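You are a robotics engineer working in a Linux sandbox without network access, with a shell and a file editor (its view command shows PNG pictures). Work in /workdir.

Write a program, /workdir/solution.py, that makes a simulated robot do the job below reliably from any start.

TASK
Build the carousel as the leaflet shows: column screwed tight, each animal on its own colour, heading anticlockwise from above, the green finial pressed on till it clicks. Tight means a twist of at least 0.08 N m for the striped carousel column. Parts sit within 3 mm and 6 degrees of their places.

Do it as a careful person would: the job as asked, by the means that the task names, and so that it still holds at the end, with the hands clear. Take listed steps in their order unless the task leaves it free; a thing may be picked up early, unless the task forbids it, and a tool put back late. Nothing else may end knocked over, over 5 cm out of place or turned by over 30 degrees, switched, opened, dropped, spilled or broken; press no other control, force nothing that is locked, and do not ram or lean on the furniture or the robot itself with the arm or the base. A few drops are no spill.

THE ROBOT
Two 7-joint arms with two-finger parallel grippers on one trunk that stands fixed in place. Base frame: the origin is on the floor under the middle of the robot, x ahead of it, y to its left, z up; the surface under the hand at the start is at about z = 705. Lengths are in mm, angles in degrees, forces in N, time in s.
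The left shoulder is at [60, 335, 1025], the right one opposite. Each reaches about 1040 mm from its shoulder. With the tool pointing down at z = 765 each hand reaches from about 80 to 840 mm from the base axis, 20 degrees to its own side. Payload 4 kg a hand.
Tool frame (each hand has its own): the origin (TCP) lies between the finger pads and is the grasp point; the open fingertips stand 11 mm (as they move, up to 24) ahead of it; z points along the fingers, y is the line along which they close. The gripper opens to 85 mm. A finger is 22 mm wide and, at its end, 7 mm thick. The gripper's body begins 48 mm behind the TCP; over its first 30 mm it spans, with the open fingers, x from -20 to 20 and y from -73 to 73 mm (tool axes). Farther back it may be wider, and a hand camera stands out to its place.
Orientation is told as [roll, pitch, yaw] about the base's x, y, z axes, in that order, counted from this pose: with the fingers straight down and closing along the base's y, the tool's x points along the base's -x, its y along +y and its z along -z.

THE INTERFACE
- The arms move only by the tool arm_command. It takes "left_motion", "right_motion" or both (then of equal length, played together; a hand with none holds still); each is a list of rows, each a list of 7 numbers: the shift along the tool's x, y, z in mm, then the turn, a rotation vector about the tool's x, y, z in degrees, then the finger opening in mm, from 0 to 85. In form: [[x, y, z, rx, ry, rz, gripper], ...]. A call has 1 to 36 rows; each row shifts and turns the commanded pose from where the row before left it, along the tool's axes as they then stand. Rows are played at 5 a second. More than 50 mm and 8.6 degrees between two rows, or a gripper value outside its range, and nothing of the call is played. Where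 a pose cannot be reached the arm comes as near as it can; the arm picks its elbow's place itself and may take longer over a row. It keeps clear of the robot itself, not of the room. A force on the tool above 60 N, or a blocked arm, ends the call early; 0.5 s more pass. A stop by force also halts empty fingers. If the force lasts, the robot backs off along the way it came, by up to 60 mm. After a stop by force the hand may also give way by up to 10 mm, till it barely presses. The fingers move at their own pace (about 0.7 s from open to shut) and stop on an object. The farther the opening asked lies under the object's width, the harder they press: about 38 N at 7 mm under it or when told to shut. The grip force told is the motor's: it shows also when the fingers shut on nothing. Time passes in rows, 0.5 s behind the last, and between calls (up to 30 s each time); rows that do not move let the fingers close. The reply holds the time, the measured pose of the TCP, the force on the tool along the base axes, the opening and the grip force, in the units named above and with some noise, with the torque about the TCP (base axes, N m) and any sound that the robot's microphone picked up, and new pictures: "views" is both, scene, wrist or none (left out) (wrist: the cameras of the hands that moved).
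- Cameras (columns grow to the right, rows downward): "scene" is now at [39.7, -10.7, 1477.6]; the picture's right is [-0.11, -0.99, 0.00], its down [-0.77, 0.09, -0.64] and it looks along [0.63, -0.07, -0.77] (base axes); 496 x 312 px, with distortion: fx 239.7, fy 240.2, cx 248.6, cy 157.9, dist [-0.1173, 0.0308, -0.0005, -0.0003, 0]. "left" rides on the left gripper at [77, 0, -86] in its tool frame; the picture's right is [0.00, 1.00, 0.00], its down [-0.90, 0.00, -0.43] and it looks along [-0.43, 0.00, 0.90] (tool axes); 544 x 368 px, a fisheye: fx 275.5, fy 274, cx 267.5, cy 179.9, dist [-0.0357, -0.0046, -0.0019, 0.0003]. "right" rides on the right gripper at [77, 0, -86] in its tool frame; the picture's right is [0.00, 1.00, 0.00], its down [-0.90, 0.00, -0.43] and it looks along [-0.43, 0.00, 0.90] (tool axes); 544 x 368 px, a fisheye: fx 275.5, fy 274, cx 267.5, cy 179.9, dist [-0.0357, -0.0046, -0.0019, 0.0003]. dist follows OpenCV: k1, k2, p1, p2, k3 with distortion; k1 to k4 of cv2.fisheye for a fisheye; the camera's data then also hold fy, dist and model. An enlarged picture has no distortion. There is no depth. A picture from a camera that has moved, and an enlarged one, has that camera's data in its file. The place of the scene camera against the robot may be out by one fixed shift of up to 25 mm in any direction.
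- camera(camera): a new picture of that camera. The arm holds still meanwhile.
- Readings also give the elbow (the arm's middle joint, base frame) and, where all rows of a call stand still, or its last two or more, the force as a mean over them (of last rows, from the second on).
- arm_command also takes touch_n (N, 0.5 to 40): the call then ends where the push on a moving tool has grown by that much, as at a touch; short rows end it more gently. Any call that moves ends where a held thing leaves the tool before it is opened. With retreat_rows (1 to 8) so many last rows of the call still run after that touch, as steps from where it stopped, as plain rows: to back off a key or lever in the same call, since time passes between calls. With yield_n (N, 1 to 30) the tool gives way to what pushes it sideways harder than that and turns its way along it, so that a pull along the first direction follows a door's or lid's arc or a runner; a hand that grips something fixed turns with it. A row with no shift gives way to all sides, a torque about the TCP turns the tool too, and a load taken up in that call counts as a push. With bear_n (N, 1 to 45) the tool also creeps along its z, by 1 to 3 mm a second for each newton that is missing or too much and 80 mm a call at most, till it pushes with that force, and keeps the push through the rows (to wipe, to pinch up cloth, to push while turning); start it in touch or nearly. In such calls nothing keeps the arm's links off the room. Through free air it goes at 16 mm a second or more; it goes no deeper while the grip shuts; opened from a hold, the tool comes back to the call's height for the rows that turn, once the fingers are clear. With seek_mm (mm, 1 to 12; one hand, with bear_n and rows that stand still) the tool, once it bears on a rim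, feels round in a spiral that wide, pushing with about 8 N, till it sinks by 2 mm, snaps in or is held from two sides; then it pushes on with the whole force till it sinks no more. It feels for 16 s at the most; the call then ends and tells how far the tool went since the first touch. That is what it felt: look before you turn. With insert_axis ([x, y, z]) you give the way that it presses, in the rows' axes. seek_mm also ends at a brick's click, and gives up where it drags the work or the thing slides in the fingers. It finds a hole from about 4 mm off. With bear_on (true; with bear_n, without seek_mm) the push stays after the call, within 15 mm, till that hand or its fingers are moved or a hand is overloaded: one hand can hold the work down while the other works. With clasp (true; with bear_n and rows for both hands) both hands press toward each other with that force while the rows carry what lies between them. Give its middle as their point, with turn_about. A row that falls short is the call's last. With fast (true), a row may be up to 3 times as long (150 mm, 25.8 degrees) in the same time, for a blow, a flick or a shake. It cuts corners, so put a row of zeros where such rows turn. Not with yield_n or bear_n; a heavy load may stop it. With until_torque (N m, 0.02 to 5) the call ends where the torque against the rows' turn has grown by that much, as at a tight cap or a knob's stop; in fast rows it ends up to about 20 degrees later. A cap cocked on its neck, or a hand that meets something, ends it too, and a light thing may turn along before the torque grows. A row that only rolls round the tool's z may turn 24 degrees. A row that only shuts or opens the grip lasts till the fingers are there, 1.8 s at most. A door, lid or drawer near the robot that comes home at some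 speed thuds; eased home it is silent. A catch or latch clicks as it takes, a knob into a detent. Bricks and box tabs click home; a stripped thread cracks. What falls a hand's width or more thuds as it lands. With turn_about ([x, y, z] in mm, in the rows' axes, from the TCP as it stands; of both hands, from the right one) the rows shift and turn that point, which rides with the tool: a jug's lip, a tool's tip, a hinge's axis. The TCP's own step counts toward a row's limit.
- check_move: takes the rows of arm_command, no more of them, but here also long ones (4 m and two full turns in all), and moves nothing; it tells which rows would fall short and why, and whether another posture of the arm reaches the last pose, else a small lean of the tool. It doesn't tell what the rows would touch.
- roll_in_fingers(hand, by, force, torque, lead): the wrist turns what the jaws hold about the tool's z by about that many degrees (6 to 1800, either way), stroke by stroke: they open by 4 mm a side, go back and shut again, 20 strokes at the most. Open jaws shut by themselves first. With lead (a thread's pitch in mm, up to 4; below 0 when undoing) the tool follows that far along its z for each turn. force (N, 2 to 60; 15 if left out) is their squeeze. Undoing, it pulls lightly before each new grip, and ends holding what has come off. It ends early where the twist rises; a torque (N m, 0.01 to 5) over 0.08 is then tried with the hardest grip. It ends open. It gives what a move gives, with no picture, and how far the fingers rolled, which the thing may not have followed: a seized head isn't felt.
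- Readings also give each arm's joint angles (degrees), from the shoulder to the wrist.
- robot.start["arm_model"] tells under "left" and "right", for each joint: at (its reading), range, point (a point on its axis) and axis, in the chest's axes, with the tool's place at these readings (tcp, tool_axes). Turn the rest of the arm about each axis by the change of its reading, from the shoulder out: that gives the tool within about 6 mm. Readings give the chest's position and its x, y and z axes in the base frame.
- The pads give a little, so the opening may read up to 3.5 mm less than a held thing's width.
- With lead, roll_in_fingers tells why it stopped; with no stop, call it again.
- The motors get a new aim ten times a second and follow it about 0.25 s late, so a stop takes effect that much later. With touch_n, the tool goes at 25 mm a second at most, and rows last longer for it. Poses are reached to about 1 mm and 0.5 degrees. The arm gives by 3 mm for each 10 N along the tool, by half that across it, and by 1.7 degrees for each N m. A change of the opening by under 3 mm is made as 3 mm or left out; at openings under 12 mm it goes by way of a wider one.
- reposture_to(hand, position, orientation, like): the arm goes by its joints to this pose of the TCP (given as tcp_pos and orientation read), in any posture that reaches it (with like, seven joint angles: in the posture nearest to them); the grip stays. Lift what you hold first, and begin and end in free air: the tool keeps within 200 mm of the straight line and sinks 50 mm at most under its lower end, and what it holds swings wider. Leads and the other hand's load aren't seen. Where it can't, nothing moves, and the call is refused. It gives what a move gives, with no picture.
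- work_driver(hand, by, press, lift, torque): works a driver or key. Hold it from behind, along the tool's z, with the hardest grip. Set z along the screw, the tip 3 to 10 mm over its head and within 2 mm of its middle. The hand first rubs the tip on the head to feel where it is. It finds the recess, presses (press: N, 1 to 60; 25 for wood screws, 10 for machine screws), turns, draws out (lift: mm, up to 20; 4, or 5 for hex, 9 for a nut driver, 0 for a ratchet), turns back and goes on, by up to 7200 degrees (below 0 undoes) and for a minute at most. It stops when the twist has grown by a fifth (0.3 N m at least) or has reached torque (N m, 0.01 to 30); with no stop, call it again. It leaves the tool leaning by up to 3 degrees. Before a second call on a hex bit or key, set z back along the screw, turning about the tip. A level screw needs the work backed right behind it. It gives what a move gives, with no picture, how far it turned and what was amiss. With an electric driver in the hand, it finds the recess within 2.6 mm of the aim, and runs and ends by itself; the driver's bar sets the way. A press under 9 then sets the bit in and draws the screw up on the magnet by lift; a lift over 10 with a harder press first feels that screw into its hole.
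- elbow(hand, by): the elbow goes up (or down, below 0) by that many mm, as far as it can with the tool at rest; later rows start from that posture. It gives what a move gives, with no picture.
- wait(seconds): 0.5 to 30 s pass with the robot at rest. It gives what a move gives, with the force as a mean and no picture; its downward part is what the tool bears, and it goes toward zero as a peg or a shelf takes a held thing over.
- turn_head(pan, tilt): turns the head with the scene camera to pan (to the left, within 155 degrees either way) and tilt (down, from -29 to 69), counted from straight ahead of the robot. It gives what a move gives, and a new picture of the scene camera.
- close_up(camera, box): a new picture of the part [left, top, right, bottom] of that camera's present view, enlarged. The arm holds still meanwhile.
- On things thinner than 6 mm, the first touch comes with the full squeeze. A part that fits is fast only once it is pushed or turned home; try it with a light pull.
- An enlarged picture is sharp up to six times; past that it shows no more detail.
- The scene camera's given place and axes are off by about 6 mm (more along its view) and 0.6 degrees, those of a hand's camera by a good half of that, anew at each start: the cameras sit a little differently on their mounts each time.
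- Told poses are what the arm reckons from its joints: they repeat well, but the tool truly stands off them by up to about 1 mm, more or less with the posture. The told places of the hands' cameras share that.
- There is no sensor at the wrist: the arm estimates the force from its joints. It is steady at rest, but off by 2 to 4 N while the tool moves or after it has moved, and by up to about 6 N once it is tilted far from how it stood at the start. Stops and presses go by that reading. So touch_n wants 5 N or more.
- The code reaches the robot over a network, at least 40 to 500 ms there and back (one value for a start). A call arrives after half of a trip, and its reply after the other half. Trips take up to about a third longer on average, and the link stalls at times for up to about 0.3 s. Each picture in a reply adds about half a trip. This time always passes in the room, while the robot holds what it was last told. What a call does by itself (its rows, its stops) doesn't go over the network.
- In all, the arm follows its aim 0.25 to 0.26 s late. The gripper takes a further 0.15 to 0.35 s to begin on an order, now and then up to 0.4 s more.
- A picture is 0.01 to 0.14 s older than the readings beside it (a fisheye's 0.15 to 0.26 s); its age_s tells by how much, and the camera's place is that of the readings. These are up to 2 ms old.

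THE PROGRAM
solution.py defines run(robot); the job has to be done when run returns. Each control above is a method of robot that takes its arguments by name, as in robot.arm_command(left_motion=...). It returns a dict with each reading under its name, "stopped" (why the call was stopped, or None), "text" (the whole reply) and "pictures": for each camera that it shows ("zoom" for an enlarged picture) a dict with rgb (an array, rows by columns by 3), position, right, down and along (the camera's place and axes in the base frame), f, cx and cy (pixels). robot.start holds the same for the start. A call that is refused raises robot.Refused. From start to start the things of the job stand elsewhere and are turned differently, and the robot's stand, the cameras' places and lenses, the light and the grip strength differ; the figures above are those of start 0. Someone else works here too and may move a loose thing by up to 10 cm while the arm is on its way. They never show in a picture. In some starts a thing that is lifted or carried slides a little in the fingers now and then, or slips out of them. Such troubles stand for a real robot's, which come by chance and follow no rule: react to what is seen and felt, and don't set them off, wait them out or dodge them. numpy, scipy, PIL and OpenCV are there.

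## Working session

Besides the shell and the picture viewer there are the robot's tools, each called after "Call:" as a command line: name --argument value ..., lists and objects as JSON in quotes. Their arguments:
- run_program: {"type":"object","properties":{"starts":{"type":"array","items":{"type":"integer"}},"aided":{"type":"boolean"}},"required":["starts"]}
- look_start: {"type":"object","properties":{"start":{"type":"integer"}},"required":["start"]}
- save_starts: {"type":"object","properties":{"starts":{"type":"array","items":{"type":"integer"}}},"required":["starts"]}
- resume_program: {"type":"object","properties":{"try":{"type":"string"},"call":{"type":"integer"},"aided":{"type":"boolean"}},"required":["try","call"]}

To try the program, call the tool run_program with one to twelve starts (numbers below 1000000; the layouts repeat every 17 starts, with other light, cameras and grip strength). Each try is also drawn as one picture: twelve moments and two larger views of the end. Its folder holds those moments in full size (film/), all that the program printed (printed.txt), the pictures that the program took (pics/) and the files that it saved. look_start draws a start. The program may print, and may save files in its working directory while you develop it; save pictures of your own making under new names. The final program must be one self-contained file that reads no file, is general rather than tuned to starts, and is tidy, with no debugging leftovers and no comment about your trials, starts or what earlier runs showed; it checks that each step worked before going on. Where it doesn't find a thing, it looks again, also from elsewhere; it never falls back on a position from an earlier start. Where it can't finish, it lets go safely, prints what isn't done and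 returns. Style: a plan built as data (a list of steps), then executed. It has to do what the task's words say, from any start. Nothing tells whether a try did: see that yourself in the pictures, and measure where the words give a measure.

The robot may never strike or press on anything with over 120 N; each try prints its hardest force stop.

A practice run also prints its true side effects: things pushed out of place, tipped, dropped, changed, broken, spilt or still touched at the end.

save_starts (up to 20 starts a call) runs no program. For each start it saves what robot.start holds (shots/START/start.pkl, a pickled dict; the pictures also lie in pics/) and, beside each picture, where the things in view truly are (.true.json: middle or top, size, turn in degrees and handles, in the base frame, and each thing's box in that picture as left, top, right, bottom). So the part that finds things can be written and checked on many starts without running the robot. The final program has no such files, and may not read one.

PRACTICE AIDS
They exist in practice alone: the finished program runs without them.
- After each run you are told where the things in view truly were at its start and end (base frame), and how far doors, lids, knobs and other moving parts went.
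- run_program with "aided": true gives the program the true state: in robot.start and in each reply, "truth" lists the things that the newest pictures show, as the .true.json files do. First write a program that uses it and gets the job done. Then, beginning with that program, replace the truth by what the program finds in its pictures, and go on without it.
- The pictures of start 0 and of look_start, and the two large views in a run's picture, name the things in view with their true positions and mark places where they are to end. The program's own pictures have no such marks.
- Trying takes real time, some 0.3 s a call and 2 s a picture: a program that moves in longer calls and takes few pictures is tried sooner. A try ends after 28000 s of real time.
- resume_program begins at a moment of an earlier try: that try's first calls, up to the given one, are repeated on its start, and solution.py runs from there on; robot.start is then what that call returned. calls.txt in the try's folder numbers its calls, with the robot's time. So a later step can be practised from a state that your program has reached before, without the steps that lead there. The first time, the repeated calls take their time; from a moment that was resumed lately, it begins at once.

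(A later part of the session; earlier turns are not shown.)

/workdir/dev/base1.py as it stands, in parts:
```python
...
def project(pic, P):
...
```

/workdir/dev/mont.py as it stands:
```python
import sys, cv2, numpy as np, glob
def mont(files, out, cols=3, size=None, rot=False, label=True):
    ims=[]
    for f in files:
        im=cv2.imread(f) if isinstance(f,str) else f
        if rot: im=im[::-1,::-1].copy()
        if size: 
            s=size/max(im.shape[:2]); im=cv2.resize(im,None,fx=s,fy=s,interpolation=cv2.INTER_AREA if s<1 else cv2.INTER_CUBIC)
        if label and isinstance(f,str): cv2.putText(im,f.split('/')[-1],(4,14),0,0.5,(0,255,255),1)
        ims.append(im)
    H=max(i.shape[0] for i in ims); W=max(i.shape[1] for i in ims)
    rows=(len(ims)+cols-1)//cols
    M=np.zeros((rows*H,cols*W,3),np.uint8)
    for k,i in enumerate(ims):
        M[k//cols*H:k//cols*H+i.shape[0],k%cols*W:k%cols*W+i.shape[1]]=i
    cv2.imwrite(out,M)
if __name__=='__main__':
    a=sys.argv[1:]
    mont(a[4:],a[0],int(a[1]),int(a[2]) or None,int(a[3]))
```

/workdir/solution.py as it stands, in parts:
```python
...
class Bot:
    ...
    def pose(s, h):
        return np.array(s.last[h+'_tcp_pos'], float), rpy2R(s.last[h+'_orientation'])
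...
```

```bash
cd /workdir; ls runs; head -24 runs/*4_start16/printed.txt
```

```text
002_start16
003_start16
004_start16
go right [ 400. -400. 1050.] [0. 0. 0.] err [ 0.  -0.2  0.7] [ 0.1 -0.1  0. ] F [-0.2, -0.3, 1.4] open 85.3 [-66.0, 15.6, -67.9, 97.8, 14.8, 76.5, 175.4] None
go left [588.5 402.  883.1] [0. 0. 0.] err [-0.3  0.5  0.2] [ 0.  -0.1  0. ] F [-0.9, 0.3, 0.3] open 85.3 [-36.5, 51.6, -56.8, 80.9, 43.9, 70.9, 155.6] None
wait left [588.5 402.  883.1] [0. 0. 0.] err [-0.3  0.4  0.2] [ 0.  -0.1  0. ] F [-0.6, 0.4, 0.4] open 85.3 [-36.5, 51.5, -56.8, 80.9, 43.9, 70.9, 155.6] None
go left [644.9 402.  886.7] [ 0. 20.  0.] err [0.2 0.6 0.2] [-0.19 -0.1   0.27] F [-0.7, 0.3, 1.0] open 85.3 [-15.2, 70.1, -48.7, 28.6, 42.6, 109.9, 173.5] None
wait left [644.9 402.  886.7] [ 0. 20.  0.] err [0.1 0.5 0.2] [-0.19 -0.1   0.27] F [-0.6, 0.4, 1.0] open 85.3 [-15.2, 70.1, -48.7, 28.6, 42.6, 109.9, 173.5] None
go left [554.3 402.  955.4] [0. 0. 0.] err [0.1 0.4 1. ] [ 0.2 -0.1  0.2] F [-0.7, -0.1, 0.6] open 85.3 [-40.6, 43.6, -61.1, 81.9, 38.5, 76.8, 157.5] None
wait left [554.3 402.  955.4] [0. 0. 0.] err [0.1 0.4 0.9] [ 0.2 -0.1  0.2] F [-0.6, -0.2, 0.7] open 85.3 [-40.6, 43.6, -61.1, 81.8, 38.5, 76.8, 157.5] None
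go left [548.9 402.  867.7] [  0. -15.   0.] err [0.6 0.4 0.5] [ 0.19 -0.   -0.15] F [-0.7, -0.8, 0.4] open 85.3 [-47.8, 43.7, -60.0, 106.8, 56.5, 45.2, 140.9] None
go left [599.8 374.8 883.1] [ 0.  0. 45.] err [-0.2 -0.1  0.1] [ 0.28  0.28 -0.1 ] F [-0.6, -1.0, -0.1] open 85.3 [-29.5, 49.3, -48.7, 78.6, 37.8, 69.1, 112.3] None
go left [627.  363.5 883.1] [ 0.  0. 90.] err [ 0.2  0.2 -0.4] [ 0.1 -0.  -0.1] F [-1.0, -0.6, -0.2] open 85.3 [-21.7, 48.5, -37.0, 72.5, 29.2, 68.3, 73.5] None
go left [627.  419.9 886.7] [ 0. 20. 90.] err [-0.2  0.   0.3] [ 0.1 -0.   0. ] F [-0.2, -0.3, 0.6] open 85.3 [-39.2, 56.4, -47.3, 65.0, 18.8, 73.2, 91.3] None
go left [654.2 374.8 883.1] [  0.   0. 135.] err [-0.   0.   0.3] [ 0.07 -0.21  0.1 ] F [-0.7, 0.2, 0.4] open 85.3 [-16.3, 49.2, -25.6, 65.6, 20.5, 69.2, 36.4] None
go left [665.5 402.  883.1] [  0.   0. 180.] err [0.4 0.6 0.2] [ 0.  -0.1  0. ] F [-0.4, -0.8, 0.5] open 85.3 [-13.5, 49.6, -14.5, 61.6, 11.6, 70.0, -0.1] None
go left [609.1 402.  886.7] [  0.  20. 180.] err [-0.2  0.   0. ] [0.19 0.1  0.07] F [-0.2, 0.3, 0.1] open 85.3 [-27.5, 33.8, -27.3, 100.3, 25.2, 31.0, -12.9] None
go left [616.6 402.  966.3] [  0.  20. 180.] err [-0.3 -0.4  0.4] [0.19 0.1  0.07] F [-0.8, -0.7, -0.4] open 85.3 [-30.0, 28.9, -31.8, 92.0, 19.7, 44.0, -7.8] None
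go left [654.2 429.2 883.1] [  0.   0. 225.] err [-0.   0.3  0.3] [0.21 0.07 0.  ] F [-0.2, -0.4, 0.3] open 85.3 [-17.2, 48.9, -16.7, 63.7, 13.6, 69.2, -43.8] None
go left [627.  440.5 883.1] [  0.   0. 270.] err [ 0.  -0.4  1. ] [ 0.1 -0.   0. ] F [-0.6, 0.3, 0.6] open 85.3 [-13.8, 44.4, -5.3, 70.9, 4.1, 64.9, -81.7] None
t 33.71891665458679
go left [450. 400. 950.] [0. 0. 0.] err [ 0.3 -0.2 -0.7] [-0.1  0.1 -0.2] F [-0.2, -0.6, 0.0] open 85.3 [-58.1, 45.4, -83.8, 102.2, 46.4, 77.1, 143.8] None
go left [534.7 452.  873.8] [ 0. 20.  0.] err [ 0.3  0.2 -0.8] [-0.09  0.1  -0.07] F [-0.1, 0.5, 0.4] open 85.3 [-37.7, 64.4, -66.0, 67.2, 49.5, 98.9, 159.1] None
go left [462.8 452.  844.2] [  0. -15.   0.] err [-0.2 -0.3 -0.5] [ 0.1  -0.1   0.03] F [0.9, -0.1, -0.3] open 85.3 [-67.4, 51.0, -75.1, 121.3, 72.9, 49.3, 132.1] None
go left [385.4 452.  813.2] [  0. -45.   0.] err [32.3 -0.1 11.8] [-0.1  12.2   0.14] F [-0.5, -0.4, -1.2] open 85.3 [-80.8, 68.0, -85.8, 145.2, 114.6, 57.9, 102.4] None
go left [415. 452. 900.] [0. 0. 0.] err [51.  -0.6  4.1] [-0.4  12.3   0.04] F [-0.4, -0.1, 0.0] open 85.3 [-52.8, 60.2, -81.6, 89.5, 52.9, 93.1, 147.7] None
go left [521.7 339.  870.8] [ 0. 20.  0.] err [ 41.5   0.2 -18.6] [ 0.14 12.4   0.31] F [0.6, -0.3, 0.3] open 85.3 [-18.0, 74.7, -65.2, 45.7, 48.6, 113.7, 154.8] None
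```

```bash
cd /workdir; python3 dev/mont.py tmp/m.png 5 320 0 runs/004_start16/plat??.png; python3 dev/mont.py tmp/m2.png 6 270 1 runs/004_start16/{dog,fish,finial,column,foot,platform,duck,rabbit,canopy,pole}[012].png
```

```text
(no output)
```

View /workdir/tmp/m.png

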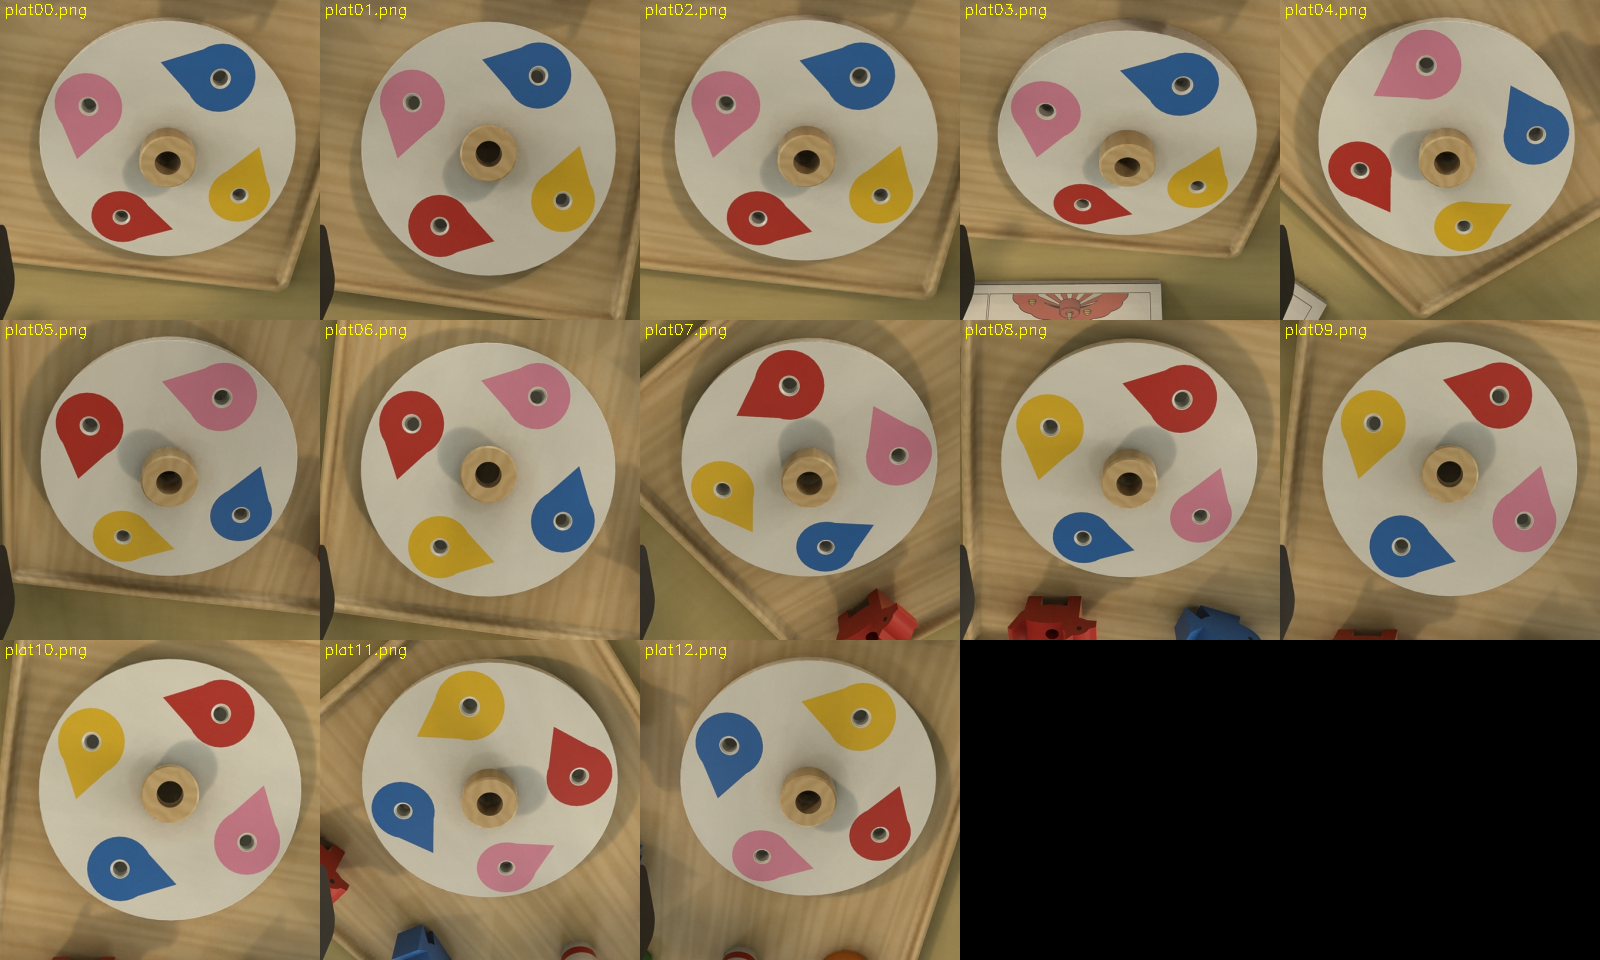

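```bash
cd /workdir; cat > dev/cal0.py <<'EOF'
import sys; sys.path.insert(0,'dev')
from base1 import *
from scipy.optimize import least_squares
from scipy import ndimage as ni
np.set_printoptions(precision=3, suppress=True, linewidth=160)
pics=[pickle.load(open(f'runs/004_start16/plat{k:02d}.pkl','rb')) for k in range(13)]
def holes(pic):
    rgb=pic['rgb']; hsv=cv2.cvtColor(rgb,cv2.COLOR_RGB2HSV_FULL).astype(float)
    h=hsv[...,0]*360/256; s=hsv[...,1]/255; v=hsv[...,2]
    M={'red':((h<12)|(h>352))&(s>.55),'yellow':(h>38)&(h<55)&(s>.7),'blue':(h>195)&(h<230)&(s>.4),'pink':(h>320)&(h<355)&(s>.25)&(s<.55)}
    out=[]
    for k,m in M.items():
        l,n=ni.label(m); i=np.argmax(np.bincount(l.ravel())[1:])+1; m=l==i
        hole=ni.binary_fill_holes(m)&~m
        l,n=ni.label(hole); i=np.argmax(np.bincount(l.ravel())[1:])+1; hole=l==i
        c=np.array(ni.center_of_mass(hole))[::-1]
        # subpixel on rays
        col=np.median(rgb[m],0); a=np.linspace(0,2*np.pi,72,endpoint=False); r=np.arange(8,26,.25)
        X=c[0]+np.cos(a)[:,None]*r; Y=c[1]+np.sin(a)[:,None]*r
        prof=cv2.remap(rgb.astype(np.float32),X.astype(np.float32),Y.astype(np.float32),cv2.INTER_CUBIC)
        w=col-col.mean(); w/=np.linalg.norm(w); q=prof@w; top=col@w
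        rr=[]
        for row in q:
            lo=row[:40].min() ; j=np.nonzero(row<(top+max(lo,0))/2)[0]
            j=min(j[-1],len(r)-2); rr.append(r[j]+.25*((top+max(lo,0))/2-row[j])/(row[j+1]-row[j]))
        rr=np.array(rr); pts=c+np.stack([np.cos(a),np.sin(a)],1)*rr[:,None]
        out.append(cv2.fitEllipse(pts.astype(np.float32))[0])
    return np.array(out)
obs=[holes(p) for p in pics]
def corr(pic,d):
    A=np.stack([pic['right'],pic['down'],pic['along']],1)
    q=dict(pic); q['position']=pic['position']+A@d[:3]; B=A@Rot.from_rotvec(d[3:6],degrees=True).as_matrix()
    q['right'],q['down'],q['along']=B.T
    return q
def model(x):
    a=np.radians(x[3]+90*np.arange(4)); return np.stack([x[0]+x[4]*np.cos(a),x[1]+x[4]*np.sin(a),np.full(4,x[2])],1)
def res(x,idx):
    return np.concatenate([(project(corr(pics[k],x[5:]),model(x))-obs[k]).ravel() for k in idx])
for idx in [range(13),[0,4,5,7,8,11,12],[0,2,5,6,8,9,10,12],[0,1,2,3],[0,5,8,9],[0,5,6,8]]:
    s=least_squares(res,[627,402,723,-30,52,0,0,0,0,0,0],args=(idx,))
    print(list(idx),s.x,'rms px',np.sqrt(np.mean(s.fun**2)))
    if len(idx)==13: X=s.x
for k in range(13):
    s=least_squares(lambda y:res(np.r_[y,X[4:]],[k]),X[:4]); print(k,s.x-X[:4],np.sqrt(np.mean(s.fun**2)).round(2), pics[k]['f'])
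EOF
python3 dev/cal0.py
```

```text
[0, 1, 2, 3, 4, 5, 6, 7, 8, 9, 10, 11, 12] [627.31  401.909 725.787 -33.224  52.948  -3.745   5.007   7.261   0.24   -0.209   0.295] rms px 0.37113555115321506
[0, 4, 5, 7, 8, 11, 12] [627.365 402.011 743.461 -27.705  41.599 -11.112  12.16   47.951   0.234   2.148  -4.702] rms px 0.3364395558515693
[0, 2, 5, 6, 8, 9, 10, 12] [627.315 401.933 725.634 -33.194  52.948  -3.984   5.013   7.421   0.248  -0.169   0.278] rms px 0.34527238682784234
[0, 1, 2, 3] [628.202 348.918 725.524 -33.183  52.732 -56.427   5.883   9.121   0.278  -0.242   0.236] rms px 0.1455750813910581
[0, 5, 8, 9] [ 626.943  401.333  729.14   -33.435  107.279   -7.011   11.418 -265.727    0.249   -0.287    0.492] rms px 0.19216217278089798
[0, 5, 6, 8] [ 627.095  401.575  725.174  -31.852   88.132  -10.353    8.129 -166.867    0.243    0.352   -0.966] rms px 0.1671907501051484
0 [-0.088 -0.14   0.282 -0.003] 0.05 761.0
1 [-0.068 -0.043  0.269 -0.029] 0.06 761.0
2 [-0.08  -0.108  0.152  0.004] 0.04 1022.3
3 [-0.019 -0.222  0.075 -0.012] 0.09 761.0
4 [ 0.018 -0.144  0.278 -0.005] 0.06 761.0
5 [-0.136  0.21  -0.056 -0.007] 0.05 761.0
6 [-0.137  0.104  0.069  0.051] 0.05 761.0
7 [-0.263  0.268 -0.305  0.005] 0.06 761.0
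8 [-0.006  0.013 -0.136 -0.002] 0.07 761.0
9 [ 0.051 -0.074  0.031  0.005] 0.03 761.0
10 [-0.012 -0.094 -0.015  0.01 ] 0.04 1022.3
11 [ 0.064 -0.086 -0.387 -0.016] 0.07 761.0
12 [ 0.1    0.245 -0.232 -0.022] 0.06 761.0
```

View /workdir/tmp/m2.png

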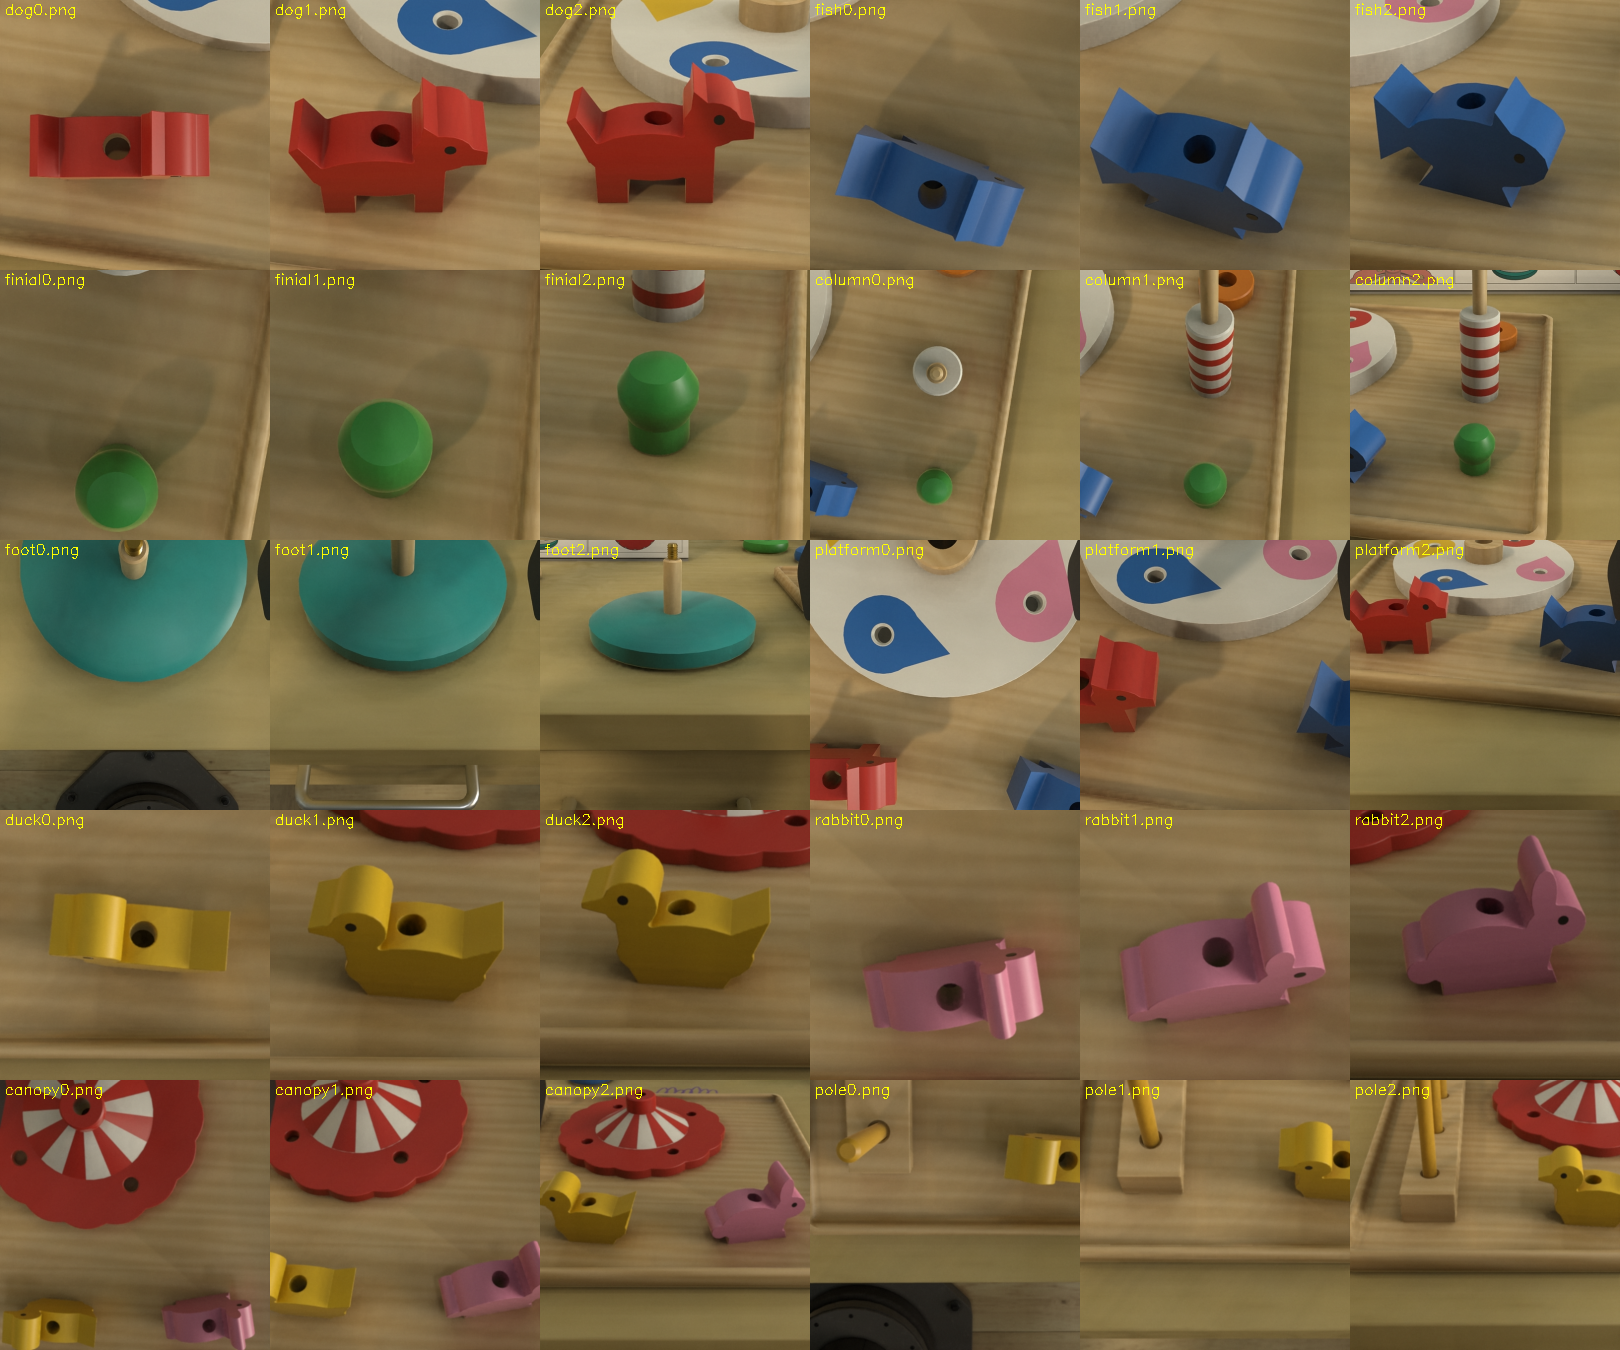

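```bash
cd /workdir && cat > dev/base2.py <<'EOF'
import numpy as np, cv2, pickle, time
from scipy.spatial.transform import Rotation as Rot
np.set_printoptions(precision=2, suppress=True, linewidth=170)
DOWN = np.diag([-1., 1., -1.])
CAM = np.array([77., 0, -86]); LOOK = np.array([-0.4278, 0, 0.9039])
def rot(v): return Rot.from_rotvec(np.asarray(v, float), degrees=True).as_matrix()
def rotvec(R): return Rot.from_matrix(R).as_rotvec(degrees=True)
def frame(p, R=np.eye(3)):
    T = np.eye(4); T[:3, :3] = R; T[:3, 3] = p; return T
inv = np.linalg.inv
def ypr(yaw, pitch=0): return rot([0, 0, yaw]) @ rot([0, pitch, 0]) @ DOWN
def wrap(a): return (a + 180) % 360 - 180
def split(R):
    z = R[:, 2]; ax = np.cross([0, 0, -1.], z); s = np.linalg.norm(ax)
    lean = ax / s * np.degrees(np.arctan2(s, -z[2])) if s > 1e-9 else np.zeros(3)
    Y = rot(lean).T @ R @ DOWN
    return lean, np.degrees(np.arctan2(Y[1, 0], Y[0, 0]))
class Arm:
    def __init__(s, robot, side):
        s.robot, s.side = robot, side; s.sign = 1 if side == 'left' else -1
        s.shoulder = np.array([60, 335. * s.sign, 1025]); s.read(robot.start); s.aim = s.pose.copy(); s.gap = min(85., s.opening)
    def read(s, r):
        s.last = r; g = lambda k: r[f'{s.side}_{k}']
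        s.pose = frame(g('tcp_pos'), Rot.from_euler('xyz', g('orientation'), degrees=True).as_matrix() @ DOWN)
        s.opening = g('opening'); s.force = np.array(g('contact_force')); s.torque = np.array(g('ft_torque')); s.joints = np.array(g('joint angles'))
        return r
    def bearing(s, T):
        w = T[:3, 3] - 309.5 * T[:3, 2] - s.shoulder
        return np.degrees(np.arctan2(w[1], w[0]))
    def reach(s, T): return np.linalg.norm(T[:3, 3] - 309.5 * T[:3, 2] - s.shoulder)
    def roll7(s, T):
        return wrap(180 - s.sign * (split(T[:3, :3])[1] - s.bearing(T)) - 20) + 20
    def rows(s, A, B, gap, q7, step=45., turn=None):
        (la, ya), (lb, yb) = split(A[:3, :3]), split(B[:3, :3])
        dy = wrap(yb - ya)
        if turn is None:
            guess = q7 - s.sign * (dy - (s.bearing(B) - s.bearing(A)))
            dy -= s.sign * 360 * np.round((s.roll7(B) - guess) / 360)
        else: dy = turn
        d = B[:3, 3] - A[:3, 3]
        n = int(max(1, np.ceil(np.linalg.norm(d) / step), np.ceil(np.hypot(dy, np.linalg.norm(lb - la)) / 8.2)))
        Ts = [frame(A[:3, 3] + d * t, rot(la + (lb - la) * t) @ rot([0, 0, ya + dy * t]) @ DOWN) for t in np.linspace(0, 1, n + 1)]
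        out = []
        for a, b in zip(Ts, Ts[1:]):
            D = inv(a) @ b; out.append([float(x) for x in [*D[:3, 3], *rotvec(D[:3, :3]), gap]])
        return out
    def play(s, rows, **kw):
        for i in range(0, len(rows), 36):
            r = s.read(s.robot.arm_command(**{s.side + '_motion': rows[i:i + 36]}, **kw))
            if r['stopped']: break
        return r
    def move(s, T, gap=None, still=0, step=45., turn=None, quiet=False, **kw):
        if gap is not None: s.gap = gap
        r = s.play(s.rows(s.aim, T, s.gap, s.joints[6], step, turn) + [[0] * 6 + [s.gap]] * still, **kw)
        e, a = s.pose[:3, 3] - T[:3, 3], rotvec(s.pose[:3, :3] @ T[:3, :3].T)
        ok = not r['stopped'] and np.linalg.norm(e) < 3 and np.linalg.norm(a) < 1.5
        s.aim = T.copy() if ok else s.pose.copy()
        if not quiet: print(s.side, 'move', T[:3, 3], 'err', e, a, 'F', s.force, 'M', s.torque, 'open', s.opening, 'q', s.joints, r['stopped'], '' if ok else 'SHORT', s.notes())
        return ok
    def notes(s):
        keys = ('left_', 'right_', 'clock', 'chest', 'head pan', 'left joints allow', 'right joints allow')
        return [l for l in s.last['text'].split('\n') if not l.startswith(keys)]
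    def grip(s, gap):
        s.gap = gap; s.play([[0] * 6 + [gap]]); print(s.side, 'grip', gap, s.opening, s.last[s.side + '_grip_force'], 'F', s.force, s.notes())
    def view(s, P, dist, R):
        return s.move(frame(np.array(P, float) - R @ (CAM + LOOK * dist), R), still=2)
    def shot(s, name, half=None, c=(267.5, 180)):
        if half: pic = s.robot.close_up(camera=s.side, box=[float(x) for x in (c[0]-half, c[1]-half, c[0]+half, c[1]+half)])['pictures']['zoom']
        else: pic = s.robot.camera(camera=s.side)['pictures'][s.side]
        pic = dict(pic); pic['tool'] = s.pose.copy(); pic['side'] = s.side; pic['opening'] = s.opening
        cv2.imwrite(name + '.png', pic['rgb'][:, :, ::-1]); pickle.dump(pic, open(name + '.pkl', 'wb'))
        return pic
EOF
cat dev/base2.py > solution.py; cat >> solution.py <<'EOF'
def run(robot):
    L, R = Arm(robot, 'left'), Arm(robot, 'right')
    R.move(frame([400, -450, 1000], ypr(-60)))
    T = frame([560, 100, 950], ypr(120))
    L.move(T)
    for ax in (0, 1):
        for k in list(range(1, 6)) + list(range(4, -1, -1)):
            U = T.copy(); U[ax, 3] += 0.3 * k
            L.move(U, quiet=True); print(ax, 0.3 * k, L.pose[:3, 3] - T[:3, 3], rotvec(L.pose[:3, :3] @ T[:3, :3].T))
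    for k in range(12):
        U = T.copy(); U[2, 3] -= 3 * k
        L.move(U, quiet=True); print(k, L.pose[:3, 3] - U[:3, 3], rotvec(L.pose[:3, :3] @ T[:3, :3].T), L.force)
    # calibration views of the platform
    P = [749, 250, 725]
    for k, (d, yaw, pitch) in enumerate([(270, 0, 0), (340, 0, -15), (270, 70, -5), (270, 130, 25), (270, 180, 25), (340, 180, 40), (270, 230, 25), (270, 290, -10)]):
        L.view(P, d, ypr(yaw, pitch)); L.shot(f'Lplat{k}', 90 * 270 / d)
    L.move(frame([560, 250, 950], ypr(0)))
    for nm, P, half, d in [('dog', [631, 282, 732], 45, 230), ('fish', [635, 168, 729], 45, 230), ('finial', [646, 90, 724], 45, 200), ('column', [721, 99, 765], 70, 260), ('foot', [654, -120, 741], 80, 280)]:
        for j, (yaw, pitch) in enumerate([(9 if nm == 'dog' else -11, -50), (-35, -40), (30, -40), (0, 10)]):
            if nm == 'foot' and j > 1: continue
            L.view(P, d + 20 * (j == 3), ypr(yaw, pitch)); L.shot(f'{nm}{j}', half)
    L.move(frame([600, 100, 950], ypr(0)))
    L.view([801, 100, 717], 250, ypr(-40, -35)); L.shot('ring0', 45)
    L.view([749, 250, 725], 330, ypr(0, -45)); L.shot('platside', 70)
    # the left gripper seen by the right camera
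    L.move(frame([560, 60, 900], ypr(0)))
    for yaw in (0, 90, 180):
        L.move(frame([560, 60, 900], ypr(yaw)))
        if yaw == 0: R.move(frame([500, -300, 1000], ypr(90 - 360, 0))); R.view([560, 60, 960], 400, ypr(-90, 64.7) if 0 else ypr(90, -64.7))
        for g in (85, 58, 26, 0):
            L.grip(g); R.shot(f'grip{yaw}_{g}', 85)
            if yaw == 0: L.shot(f'own{g}')
EOF
```

```text
(no output)
```

Call:
run_program --starts '[10]'

```text
start 10: the program ran to its end; ended at 259 s after 134 calls; force stops 0; side effects: none; picture: runs/005_start10/film.png
truly, at the start (base frame, mm): carousel foot middle [654.0, -120.0, 741.0], turned -125.0 degrees; wooden spacer ring middle [801.0, 100.0, 717.0], turned -89.0 degrees; carousel platform middle [749.0, 250.0, 725.0], turned -69.0 degrees; carousel pole middle [660.0, -295.0, 761.0], turned -90.0 degrees; carousel pole middle [710.0, -295.0, 761.0], turned -90.0 degrees; carousel pole middle [760.0, -295.0, 761.0], turned -90.0 degrees; carousel pole middle [810.0, -295.0, 761.0], turned -90.0 degrees; carousel dog middle [631.0, 282.0, 732.0], turned -81.0 degrees; carousel duck middle [647.0, -384.0, 731.0], turned 85.0 degrees; carousel fish middle [635.0, 168.0, 729.0], turned -101.0 degrees; carousel rabbit middle [718.0, -583.0, 727.0], turned 11.0 degrees; carousel canopy middle [765.0, -445.0, 730.0], turned -80.0 degrees; striped carousel column middle [721.0, 99.0, 765.0], turned -89.0 degrees; carousel finial middle [646.0, 90.0, 724.0], turned -89.0 degrees; wooden play tray middle [735.0, -400.0, 718.0], turned -90.0 degrees; wooden play tray middle [720.0, 199.0, 712.0], turned -89.0 degrees
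truly, at the end (base frame, mm): carousel foot middle [654.0, -120.0, 741.0], turned -125.0 degrees; wooden spacer ring middle [801.0, 100.0, 717.0], turned -89.0 degrees; carousel platform middle [749.0, 250.0, 725.0], turned -69.0 degrees; carousel pole middle [660.0, -295.0, 761.0], turned -90.0 degrees; carousel pole middle [710.0, -295.0, 761.0], turned -90.0 degrees; carousel pole middle [760.0, -295.0, 761.0], turned -90.0 degrees; carousel pole middle [810.0, -295.0, 761.0], turned -90.0 degrees; carousel dog middle [631.0, 282.0, 732.0], turned -81.0 degrees; carousel duck middle [647.0, -384.0, 731.0], turned 85.0 degrees; carousel fish middle [635.0, 168.0, 729.0], turned -101.0 degrees; carousel rabbit middle [718.0, -583.0, 727.0], turned 11.0 degrees; carousel canopy middle [765.0, -445.0, 730.0], turned -80.0 degrees; striped carousel column middle [721.0, 99.0, 765.0], turned -89.0 degrees; carousel finial middle [646.0, 90.0, 724.0], turned -89.0 degrees; wooden play tray middle [720.0, 199.0, 712.0], turned -89.0 degrees; wooden play tray middle [735.0, -400.0, 718.0], turned -90.0 degrees
truly, parts that move: left birch drawer slides from 0 (shut) to 304 (open) mm: 0 at the start, 0 to 0 on the way, 0 at the end; top grey drawer slides from 0 (shut) to 296 (open) mm: 0 at the start, 0 to 0 on the way, 0 at the end
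t by 18.0 mm and 7.0 degrees)']
left move [501.36 -90.33 815.63] err [ 0.24 -1.27  0.67] [-0.22  0.24 -0.01] F [-0.2 -0.6  0.5] M [ 0.22  0.14 -0.1 ] open 85.2 q [ 23.6  70.5 -63.3 108.7 122.7  86.   52.2] None  []
left move [539.17 -39.6  841.5 ] err [ 0.03 -0.9   1.1 ] [-0.31  0.22  0.08] F [-1.2 -1.5  0.1] M [ 0.21 -0.21  0.09] open 85.2 q [ -1.9  63.9 -70.2 112.3 116.9  54.7  88.9] None  []
left move [600. 100. 950.] err [ 0.4 -0.7  0.3] [-0.1  0.2  0.2] F [-1.  -0.1  0.5] M [ 0.12 -0.26 -0.12] open 85.2 q [ -2.8  60.7 -75.8  60.2  57.6  93.3 125.2] None  []
left move [720.7  167.38 814.48] err [-0.1  -0.98  0.02] [-0.  -0.   0.4] F [-0.2 -1.2  0.6] M [0.29 0.12 0.11] open 85.2 q [  -8.1   51.6  -23.2   88.8  -10.7   13.4 -132.8] None  []
left move [553.51 250.   829.73] err [-0.41 -1.7   0.67] [-0.21  0.2  -0.01] F [-1.2 -0.9 -0.3] M [ 0.31 -0.18  0.06] open 85.2 q [ 65.2  68.9  81.2 138.4  49.1 -61.4  91.8] None  []
left move [560.  60. 900.] err [ 0.4 -0.1  0.1] [0.5 0.1 0.5] F [0.  1.  0.7] M [ 0.04  0.01 -0.05] open 85.2 q [ 60.3  59.4  75.6  73.2 123.8 -86.6   7.3] None  []
left move [560.  60. 900.] err [ 0.  -1.5  0.9] [-0.3  0.3  0.1] F [-0.9  0.4  0.5] M [ 0.07 -0.07 -0.02] open 85.2 q [ 60.1  59.2  75.2  73.3 123.4 -86.8   7.9] None  []
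right move [ 500. -300. 1000.] err [-0.3 -0.3  0.1] [ 0.   0.  -0.4] F [ 0.3 -0.8  2.4] M [-0.05  0.03  0.06] open 85.2 q [ -5.4  21.1 -12.9  89.8   4.9  69.7 -98.7] None  []
right move [ 560.   -229.35  992.67] err [0.2  0.05 0.33] [ 0.1   0.21 -0.05] F [2.1 0.6 0.5] M [-0.01  0.19  0.45] open 85.2 q [-36.9  48.2 -30.2  85.6 -42.3  74.3 -57.1] None  []
left grip 85 85.2 0.1 F [-0.5  0.4 -0.4] []
left grip 58 58.4 0.1 F [-0.5  0.3 -0.4] []
left grip 26 26.4 0.1 F [-0.4  0.3 -0.4] []
left grip 0 0.0 29.7 F [-0.6  0.3 -0.4] []
left move [560.  60. 900.] err [ 0.4 -1.4  0.1] [-0.2  0.2  0.4] F [ 0.6 -0.5  0.9] M [ 0.25  0.13 -0.04] open 0.0 q [ 61.6  65.8  87.3  73.4 113.8 -94.6 -78.3] None  []
left grip 85 85.2 0.0 F [ 0.  -0.8  1.1] []
left grip 58 58.4 0.0 F [-0.1 -0.8  1.1] []
left grip 26 26.4 0.0 F [ 0.  -0.8  1.2] []
left grip 0 0.0 30.0 F [ 0.  -0.8  1.1] []
left move [560.  60. 900.] err [ 0.  -0.4 -0.3] [-0.3  0.3  0.4] F [-0.1  0.3  0.7] M [ 0.05  0.05 -0.06] open 0.0 q [  61.5   70.4   95.2   73.4  107.4 -100.6 -166.1] None  []
left grip 85 85.2 0.0 F [-0.9 -0.5 -0.4] []
left grip 58 58.4 0.1 F [-1.  -0.6 -0.3] []
left grip 26 26.4 0.1 F [-1.  -0.6 -0.3] []
left grip 0 0.0 30.1 F [-0.9 -0.6 -0.4] []
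```

```bash
cd /workdir; cut -c1-260 runs/*5_start10/printed.txt | head -70
```

```text
right move [ 400. -450. 1000.] err [-0.1 -0.2  0.7] [-0.17 -0.1  -0.  ] F [-0.3  1.   1.1] M [-0.13  0.01  0.07] open 85.2 q [-63.6  17.8 -56.5 102.9  16.1  67.7 122.2] None  []
left move [560. 100. 950.] err [-0.1  0.3 -1.2] [0.12 0.19 0.  ] F [-0.4 -0.3  0.1] M [ 0.06 -0.05  0.04] open 85.2 q [22.5 37.2 -3.8 71.7  2.5 71.3 33.6] None  []
0 0.3 [-0.2  0.3 -0.7] [ 0.09  0.05 -0.2 ]
0 0.6 [ 0.8  0.4 -0.7] [ 0.04  0.14 -0.2 ]
0 0.8999999999999999 [ 0.7  0.4 -0.5] [ 0.09  0.05 -0.2 ]
0 1.2 [ 1.4 -0.1 -0.2] [ 0.09  0.05 -0.2 ]
0 1.5 [ 1.7 -0.1 -0.5] [ 0.04  0.14 -0.2 ]
0 1.2 [ 1.7 -0.1 -0.4] [ 0.09  0.05 -0.2 ]
0 0.8999999999999999 [ 0.7  0.4 -0.6] [ 0.09  0.05 -0.2 ]
0 0.6 [ 0.8  0.4 -0.7] [ 0.09  0.05 -0.2 ]
0 0.3 [ 0.8  0.4 -0.7] [ 0.09  0.05 -0.2 ]
0 0.0 [ 0.8  0.4 -0.7] [ 0.09  0.05 -0.2 ]
1 0.3 [-0.5  0.3 -0.6] [ 0.09  0.05 -0.2 ]
1 0.6 [-0.5  0.3 -0.8] [ 0.04  0.14 -0.2 ]
1 0.8999999999999999 [-0.5  0.3 -0.8] [ 0.09  0.05 -0.2 ]
1 1.2 [-0.2  1.4 -0.6] [ 0.04  0.14 -0.2 ]
1 1.5 [-0.3  1.3 -0.5] [ 0.09  0.05 -0.2 ]
1 1.2 [-0.3  1.3 -0.5] [ 0.04  0.14 -0.2 ]
1 0.8999999999999999 [-0.3  1.3 -0.5] [ 0.09  0.05 -0.2 ]
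1 0.6 [-0.2  0.3 -0.7] [ 0.09  0.05 -0.2 ]
1 0.3 [-0.2  0.4 -0.9] [ 0.04  0.14 -0.2 ]
1 0.0 [-0.2  0.4 -0.8] [ 0.09  0.05 -0.2 ]
0 [-0.2  0.4 -0.8] [ 0.09  0.05 -0.2 ] [-0.5 -0.2  1. ]
1 [-0.3  0.5 -1.3] [ 0.12  0.19 -0.2 ] [-0.5  0.3  1. ]
2 [-0.1  0.4 -0.9] [ 0.12  0.19 -0.2 ] [-0.5 -0.7  0.9]
3 [-0.4  0.2 -0.7] [ 0.12  0.19 -0.2 ] [-0.6  0.2  1.8]
4 [-0.7  0.6 -0.7] [ 0.12  0.19 -0.2 ] [-0.6 -0.8  0.1]
5 [-0.4  0.5 -0.7] [ 0.12  0.19 -0.2 ] [-0.5  0.1  1.5]
6 [-0.1  0.3 -1. ] [ 0.09  0.05 -0.2 ] [-0.7  0.3  1.5]
7 [ 0.   0.5 -0.9] [ 0.12  0.19 -0.2 ] [-0.5 -0.2  1. ]
8 [-0.4  0.4 -0.8] [ 0.12  0.19 -0.2 ] [-0.1  0.   0.1]
9 [-0.2 -0.6 -1.1] [ 0.12  0.19 -0.2 ] [-0.4  0.4  1.8]
10 [-0.1 -0.7 -1. ] [ 0.12  0.19 -0.2 ] [0.6 0.3 0.2]
11 [ 0.   0.4 -1. ] [ 0.12  0.19 -0.2 ] [-0.2 -1.1  0.5]
left move [710.49 250.   883.05] err [ 0.01 -0.3  -1.45] [-0.1  0.   0. ] F [-0.7 -0.1  0.1] M [ 0.1   0.02 -0.1 ] open 85.2 q [ -3.   59.1 -30.2  45.9  25.9  79.9 161.5] None  []
left move [625.6  250.   921.07] err [-0.5  -0.1  -1.87] [ 0.1  -0.1   0.03] F [ 0.5 -0.6  0. ] M [ 0.22  0.12 -0.01] open 85.2 q [ -9.   35.6 -29.7  88.5  28.2  47.7 149.2] None  []
left move [731.17 201.01 879.1 ] err [-0.07 -0.31 -1.8 ] [ 0.  -0.   0.1] F [-1.5  0.7  1. ] M [-0.05 -0.06 -0.09] open 85.2 q [ 10.   61.7 -11.2  36.4  15.   82.3  92.6] None  []
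left move [728.5  274.44 884.52] err [ 0.2   0.36 -0.72] [ 0.04 -0.2   0.08] F [-0.9 -2.1 -0.4] M [ 0.45 -0.13  0.01] open 85.2 q [-12.3  48.3 -15.7  70.6 -11.1  47.2  59.8] None  []
left move [717.1  250.   884.52] err [-0.5  -0.2  -0.82] [0.18 0.   0.08] F [-1.4  0.7 -0.9] M [ 0.11 -0.09  0.04] open 85.2 q [ 17.3  41.   14.8  84.6 -11.8  30.9   0.6] None  []
left move [659.17 250.   938.55] err [-0.37 -0.1  -1.35] [-0.   0.1  0.1] F [-0.4 -1.  -1.2] M [ 0.29 -0.15  0.06] open 85.2 q [ 24.4  27.2  18.3 109.6 -14.2   5.1   2.7] None  []
left move [728.5  225.56 884.52] err [-0.3  -0.06 -1.82] [ 0.15 -0.13  0.1 ] F [-0.5  1.2  0.2] M [-0.05  0.   -0.16] open 85.2 q [ 40.2  58.3  50.7  62.8 -22.1  59.6 -53.1] None  []
left move [726.64 311.42 873.97] err [-0.14 -0.02 -1.47] [ 0.22 -0.02 -0.08] F [-0.3 -0.4  1.6] M [ 0.14 -0.13  0.1 ] open 85.2 q [ 13.   59.6  44.5  51.7 -47.7  80.5 -87.3] None  []
left move [560. 250. 950.] err [-1.1  0.5 -1.1] [-0.2 -0.3 -0.3] F [ 0.  -0.4  0.2] M [ 0.16 -0.03 -0.11] open 85.2 q [  0.7  31.8 -13.2  82.7   7.3  66.1 165.4] None  []
left move [525.19 265.24 793.97] err [ 0.11  0.86 -1.77] [-0.02  0.1  -0.2 ] F [-1.5 -0.7  0.3] M [ 0.09 -0.04  0.1 ] open 85.2 q [ 55.7  59.2  45.9 144.1   2.7 -51.3 127.5] None  []
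left move [553.39 336.34 811.63] err [-0.29  0.06 -0.93] [-0.17 -0.25 -0.1 ] F [ 0.3 -1.5 -0.4] M [ 0.24 -0.1   0.13] open 85.2 q [-56.4  55.4 -54.  123.9 -43.9 -10.  -73.2] None  []
left move [548.95 234.63 811.63] err [-0.45 -0.53 -1.13] [ 0.1  -0.17 -0.1 ] F [-1.3  0.9 -2. ] M [ 0.2  -0.09 -0.24] open 85.2 q [ 65.3  50.1  49.6 122.5  35.2  -0.2  80.1] None  []
left move [625.81 282.   875.05] err [-0.21 -0.8  -0.95] [-0.1   0.1  -0.18] F [-1.2 -0.7  1.3] M [ 0.17 -0.16 -0.05] open 85.2 q [ -6.4  53.8 -25.9  58.7  18.9  81.4 164.1] None  []
left move [529.84 188.44 790.97] err [-0.44 -0.74 -0.97] [-0.13  0.02 -0.15] F [ 0.1 -0.3  0.3] M [0.27 0.09 0.05] open 85.2 q [ 47.1  55.   34.8 143.2   8.8 -61.7 145.5] None  []
left move [557.39 222.34 808.63] err [-0.39 -0.54 -1.53] [ 0.07 -0.3  -0.21] F [-0.1 -2.2  0.8] M [0.41 0.   0.15] open 85.2 q [-44.8  69.3 -71.4 127.1 -53.5 -39.6 -70.2] None  []
left move [552.95 120.63 808.63] err [ 0.05 -0.83 -1.53] [-0.07 -0.04  0.04] F [-0.9  0.3 -1. ] M [ 0.14  0.03 -0.03] open 85.2 q [ 65.7  48.9  33.2 107.8  40.7  21.8  67.8] None  []
left move [629.81 168.   872.05] err [-0.21 -0.8  -0.55] [-0.2  -0.3   0.13] F [-0.2 -0.3  1.2] M [ 0.2  -0.12  0.04] open 85.2 q [  0.2  60.1 -40.7  51.8  30.1  86.2 148.8] None  []
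left move [569.33 104.9  778.37] err [-0.03 -1.2  -1.47] [-0.06  0.01  0.02] F [-0.8 -0.3 -1. ] M [ 0.16 -0.03  0.08] open 85.2 q [  9.9  57.4 -31.9 127.5 146.2  62.2  28.4] None  []
left move [590.72 128.71 791.1 ] err [-0.22 -3.21 -0.8 ] [ 18.4  -12.92 -24.36] F [-0.4 -0.7  1.2] M [0.15 0.03 0.1 ] open 85.2 q [ -14.   126.1 -132.6  119.8  142.5  107.9 -175.3] None SHORT ['left hand out of reach, approached as far as the arm can: row 3 (r
left move [587.56  56.26 791.1 ] err [ 0.74  0.74 -0.  ] [ 0.28 -0.18  0.03] F [ 0.1 -0.5 -1.2] M [ 0.22 -0.02  0.  ] open 85.2 q [ 14.   72.8 -64.   90.7 102.5  91.6  46.8] None  []
left move [648.74  90.   838.12] err [ 0.56  0.8  -0.32] [ 0.2  -0.1  -0.13] F [-1.4  0.2 -0.1] M [ 0.08 -0.25 -0.03] open 85.2 q [  5.8  77.8 -78.6  36.5  67.3 100.6 137.8] None  []
left move [587.35 124.98 834.56] err [0.45 0.02 0.14] [-0.04  0.11  0.22] F [-0.9 -0.5 -0.4] M [ 0.15  0.01 -0.01] open 85.2 q [-13.7  67.4 -67.  126.5 135.9  74.3  62.1] None  []
left move [621.06 168.98 857.15] err [-0.46 -1.48 -2.55] [ 12.21  -8.85 -15.95] F [ 0.2 -1.5 -0.4] M [0.18 0.01 0.06] open 85.2 q [  -9.4  121.8 -150.9  115.1  139.6  117.4 -175.5] None SHORT ['left hand out of reach, approached as far as the arm can: row 4 (r
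left move [615.34  38.   857.15] err [0.36 0.2  0.25] [-0.18  0.01  0.07] F [-1.4  0.7 -1.4] M [ 0.01 -0.13 -0.23] open 85.2 q [ 13.6  71.6 -72.7  82.2 102.8  97.7  57.6] None  []
left move [707.88  99.   936.98] err [-12.98  -6.7  -10.38] [ 2.88 -6.01  3.37] F [-0.2  0.4  1.5] M [-0.06  0.02 -0.04] open 85.2 q [ 19.3  73.9 -78.9   5.3  77.9 109.7 151.9] None SHORT ['left hand out of reach, approached as far as the arm can: row 7 (row 7
left move [501.36 -90.33 815.63] err [ 0.24 -1.27  0.67] [-0.22  0.24 -0.01] F [-0.2 -0.6  0.5] M [ 0.22  0.14 -0.1 ] open 85.2 q [ 23.6  70.5 -63.3 108.7 122.7  86.   52.2] None  []
left move [539.17 -39.6  841.5 ] err [ 0.03 -0.9   1.1 ] [-0.31  0.22  0.08] F [-1.2 -1.5  0.1] M [ 0.21 -0.21  0.09] open 85.2 q [ -1.9  63.9 -70.2 112.3 116.9  54.7  88.9] None  []
left move [600. 100. 950.] err [ 0.4 -0.7  0.3] [-0.1  0.2  0.2] F [-1.  -0.1  0.5] M [ 0.12 -0.26 -0.12] open 85.2 q [ -2.8  60.7 -75.8  60.2  57.6  93.3 125.2] None  []
left move [720.7  167.38 814.48] err [-0.1  -0.98  0.02] [-0.  -0.   0.4] F [-0.2 -1.2  0.6] M [0.29 0.12 0.11] open 85.2 q [  -8.1   51.6  -23.2   88.8  -10.7   13.4 -132.8] None  []
left move [553.51 250.   829.73] err [-0.41 -1.7   0.67] [-0.21  0.2  -0.01] F [-1.2 -0.9 -0.3] M [ 0.31 -0.18  0.06] open 85.2 q [ 65.2  68.9  81.2 138.4  49.1 -61.4  91.8] None  []
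left move [560.  60. 900.] err [ 0.4 -0.1  0.1] [0.5 0.1 0.5] F [0.  1.  0.7] M [ 0.04  0.01 -0.05] open 85.2 q [ 60.3  59.4  75.6  73.2 123.8 -86.6   7.3] None  []
left move [560.  60. 900.] err [ 0.  -1.5  0.9] [-0.3  0.3  0.1] F [-0.9  0.4  0.5] M [ 0.07 -0.07 -0.02] open 85.2 q [ 60.1  59.2  75.2  73.3 123.4 -86.8   7.9] None  []
right move [ 500. -300. 1000.] err [-0.3 -0.3  0.1] [ 0.   0.  -0.4] F [ 0.3 -0.8  2.4] M [-0.05  0.03  0.06] open 85.2 q [ -5.4  21.1 -12.9  89.8   4.9  69.7 -98.7] None  []
right move [ 560.   -229.35  992.67] err [0.2  0.05 0.33] [ 0.1   0.21 -0.05] F [2.1 0.6 0.5] M [-0.01  0.19  0.45] open 85.2 q [-36.9  48.2 -30.2  85.6 -42.3  74.3 -57.1] None  []
left grip 85 85.2 0.1 F [-0.5  0.4 -0.4] []
left grip 58 58.4 0.1 F [-0.5  0.3 -0.4] []
```

```bash
cd /workdir; R=runs/005_start10; python3 dev/mont.py tmp/m.png 4 400 0 $R/grip0_{85,58,26,0}.png $R/grip90_{85,58,26,0}.png $R/grip180_{85,0}.png $R/own{58,26}.png;  python3 dev/mont.py tmp/m2.png 4 400 1 $R/{dog0,dog1,fish0,fish2,finial0,column0,column2,foot0,foot1,ring0,platside,Lplat5}.png
```

```text
(no output)
```

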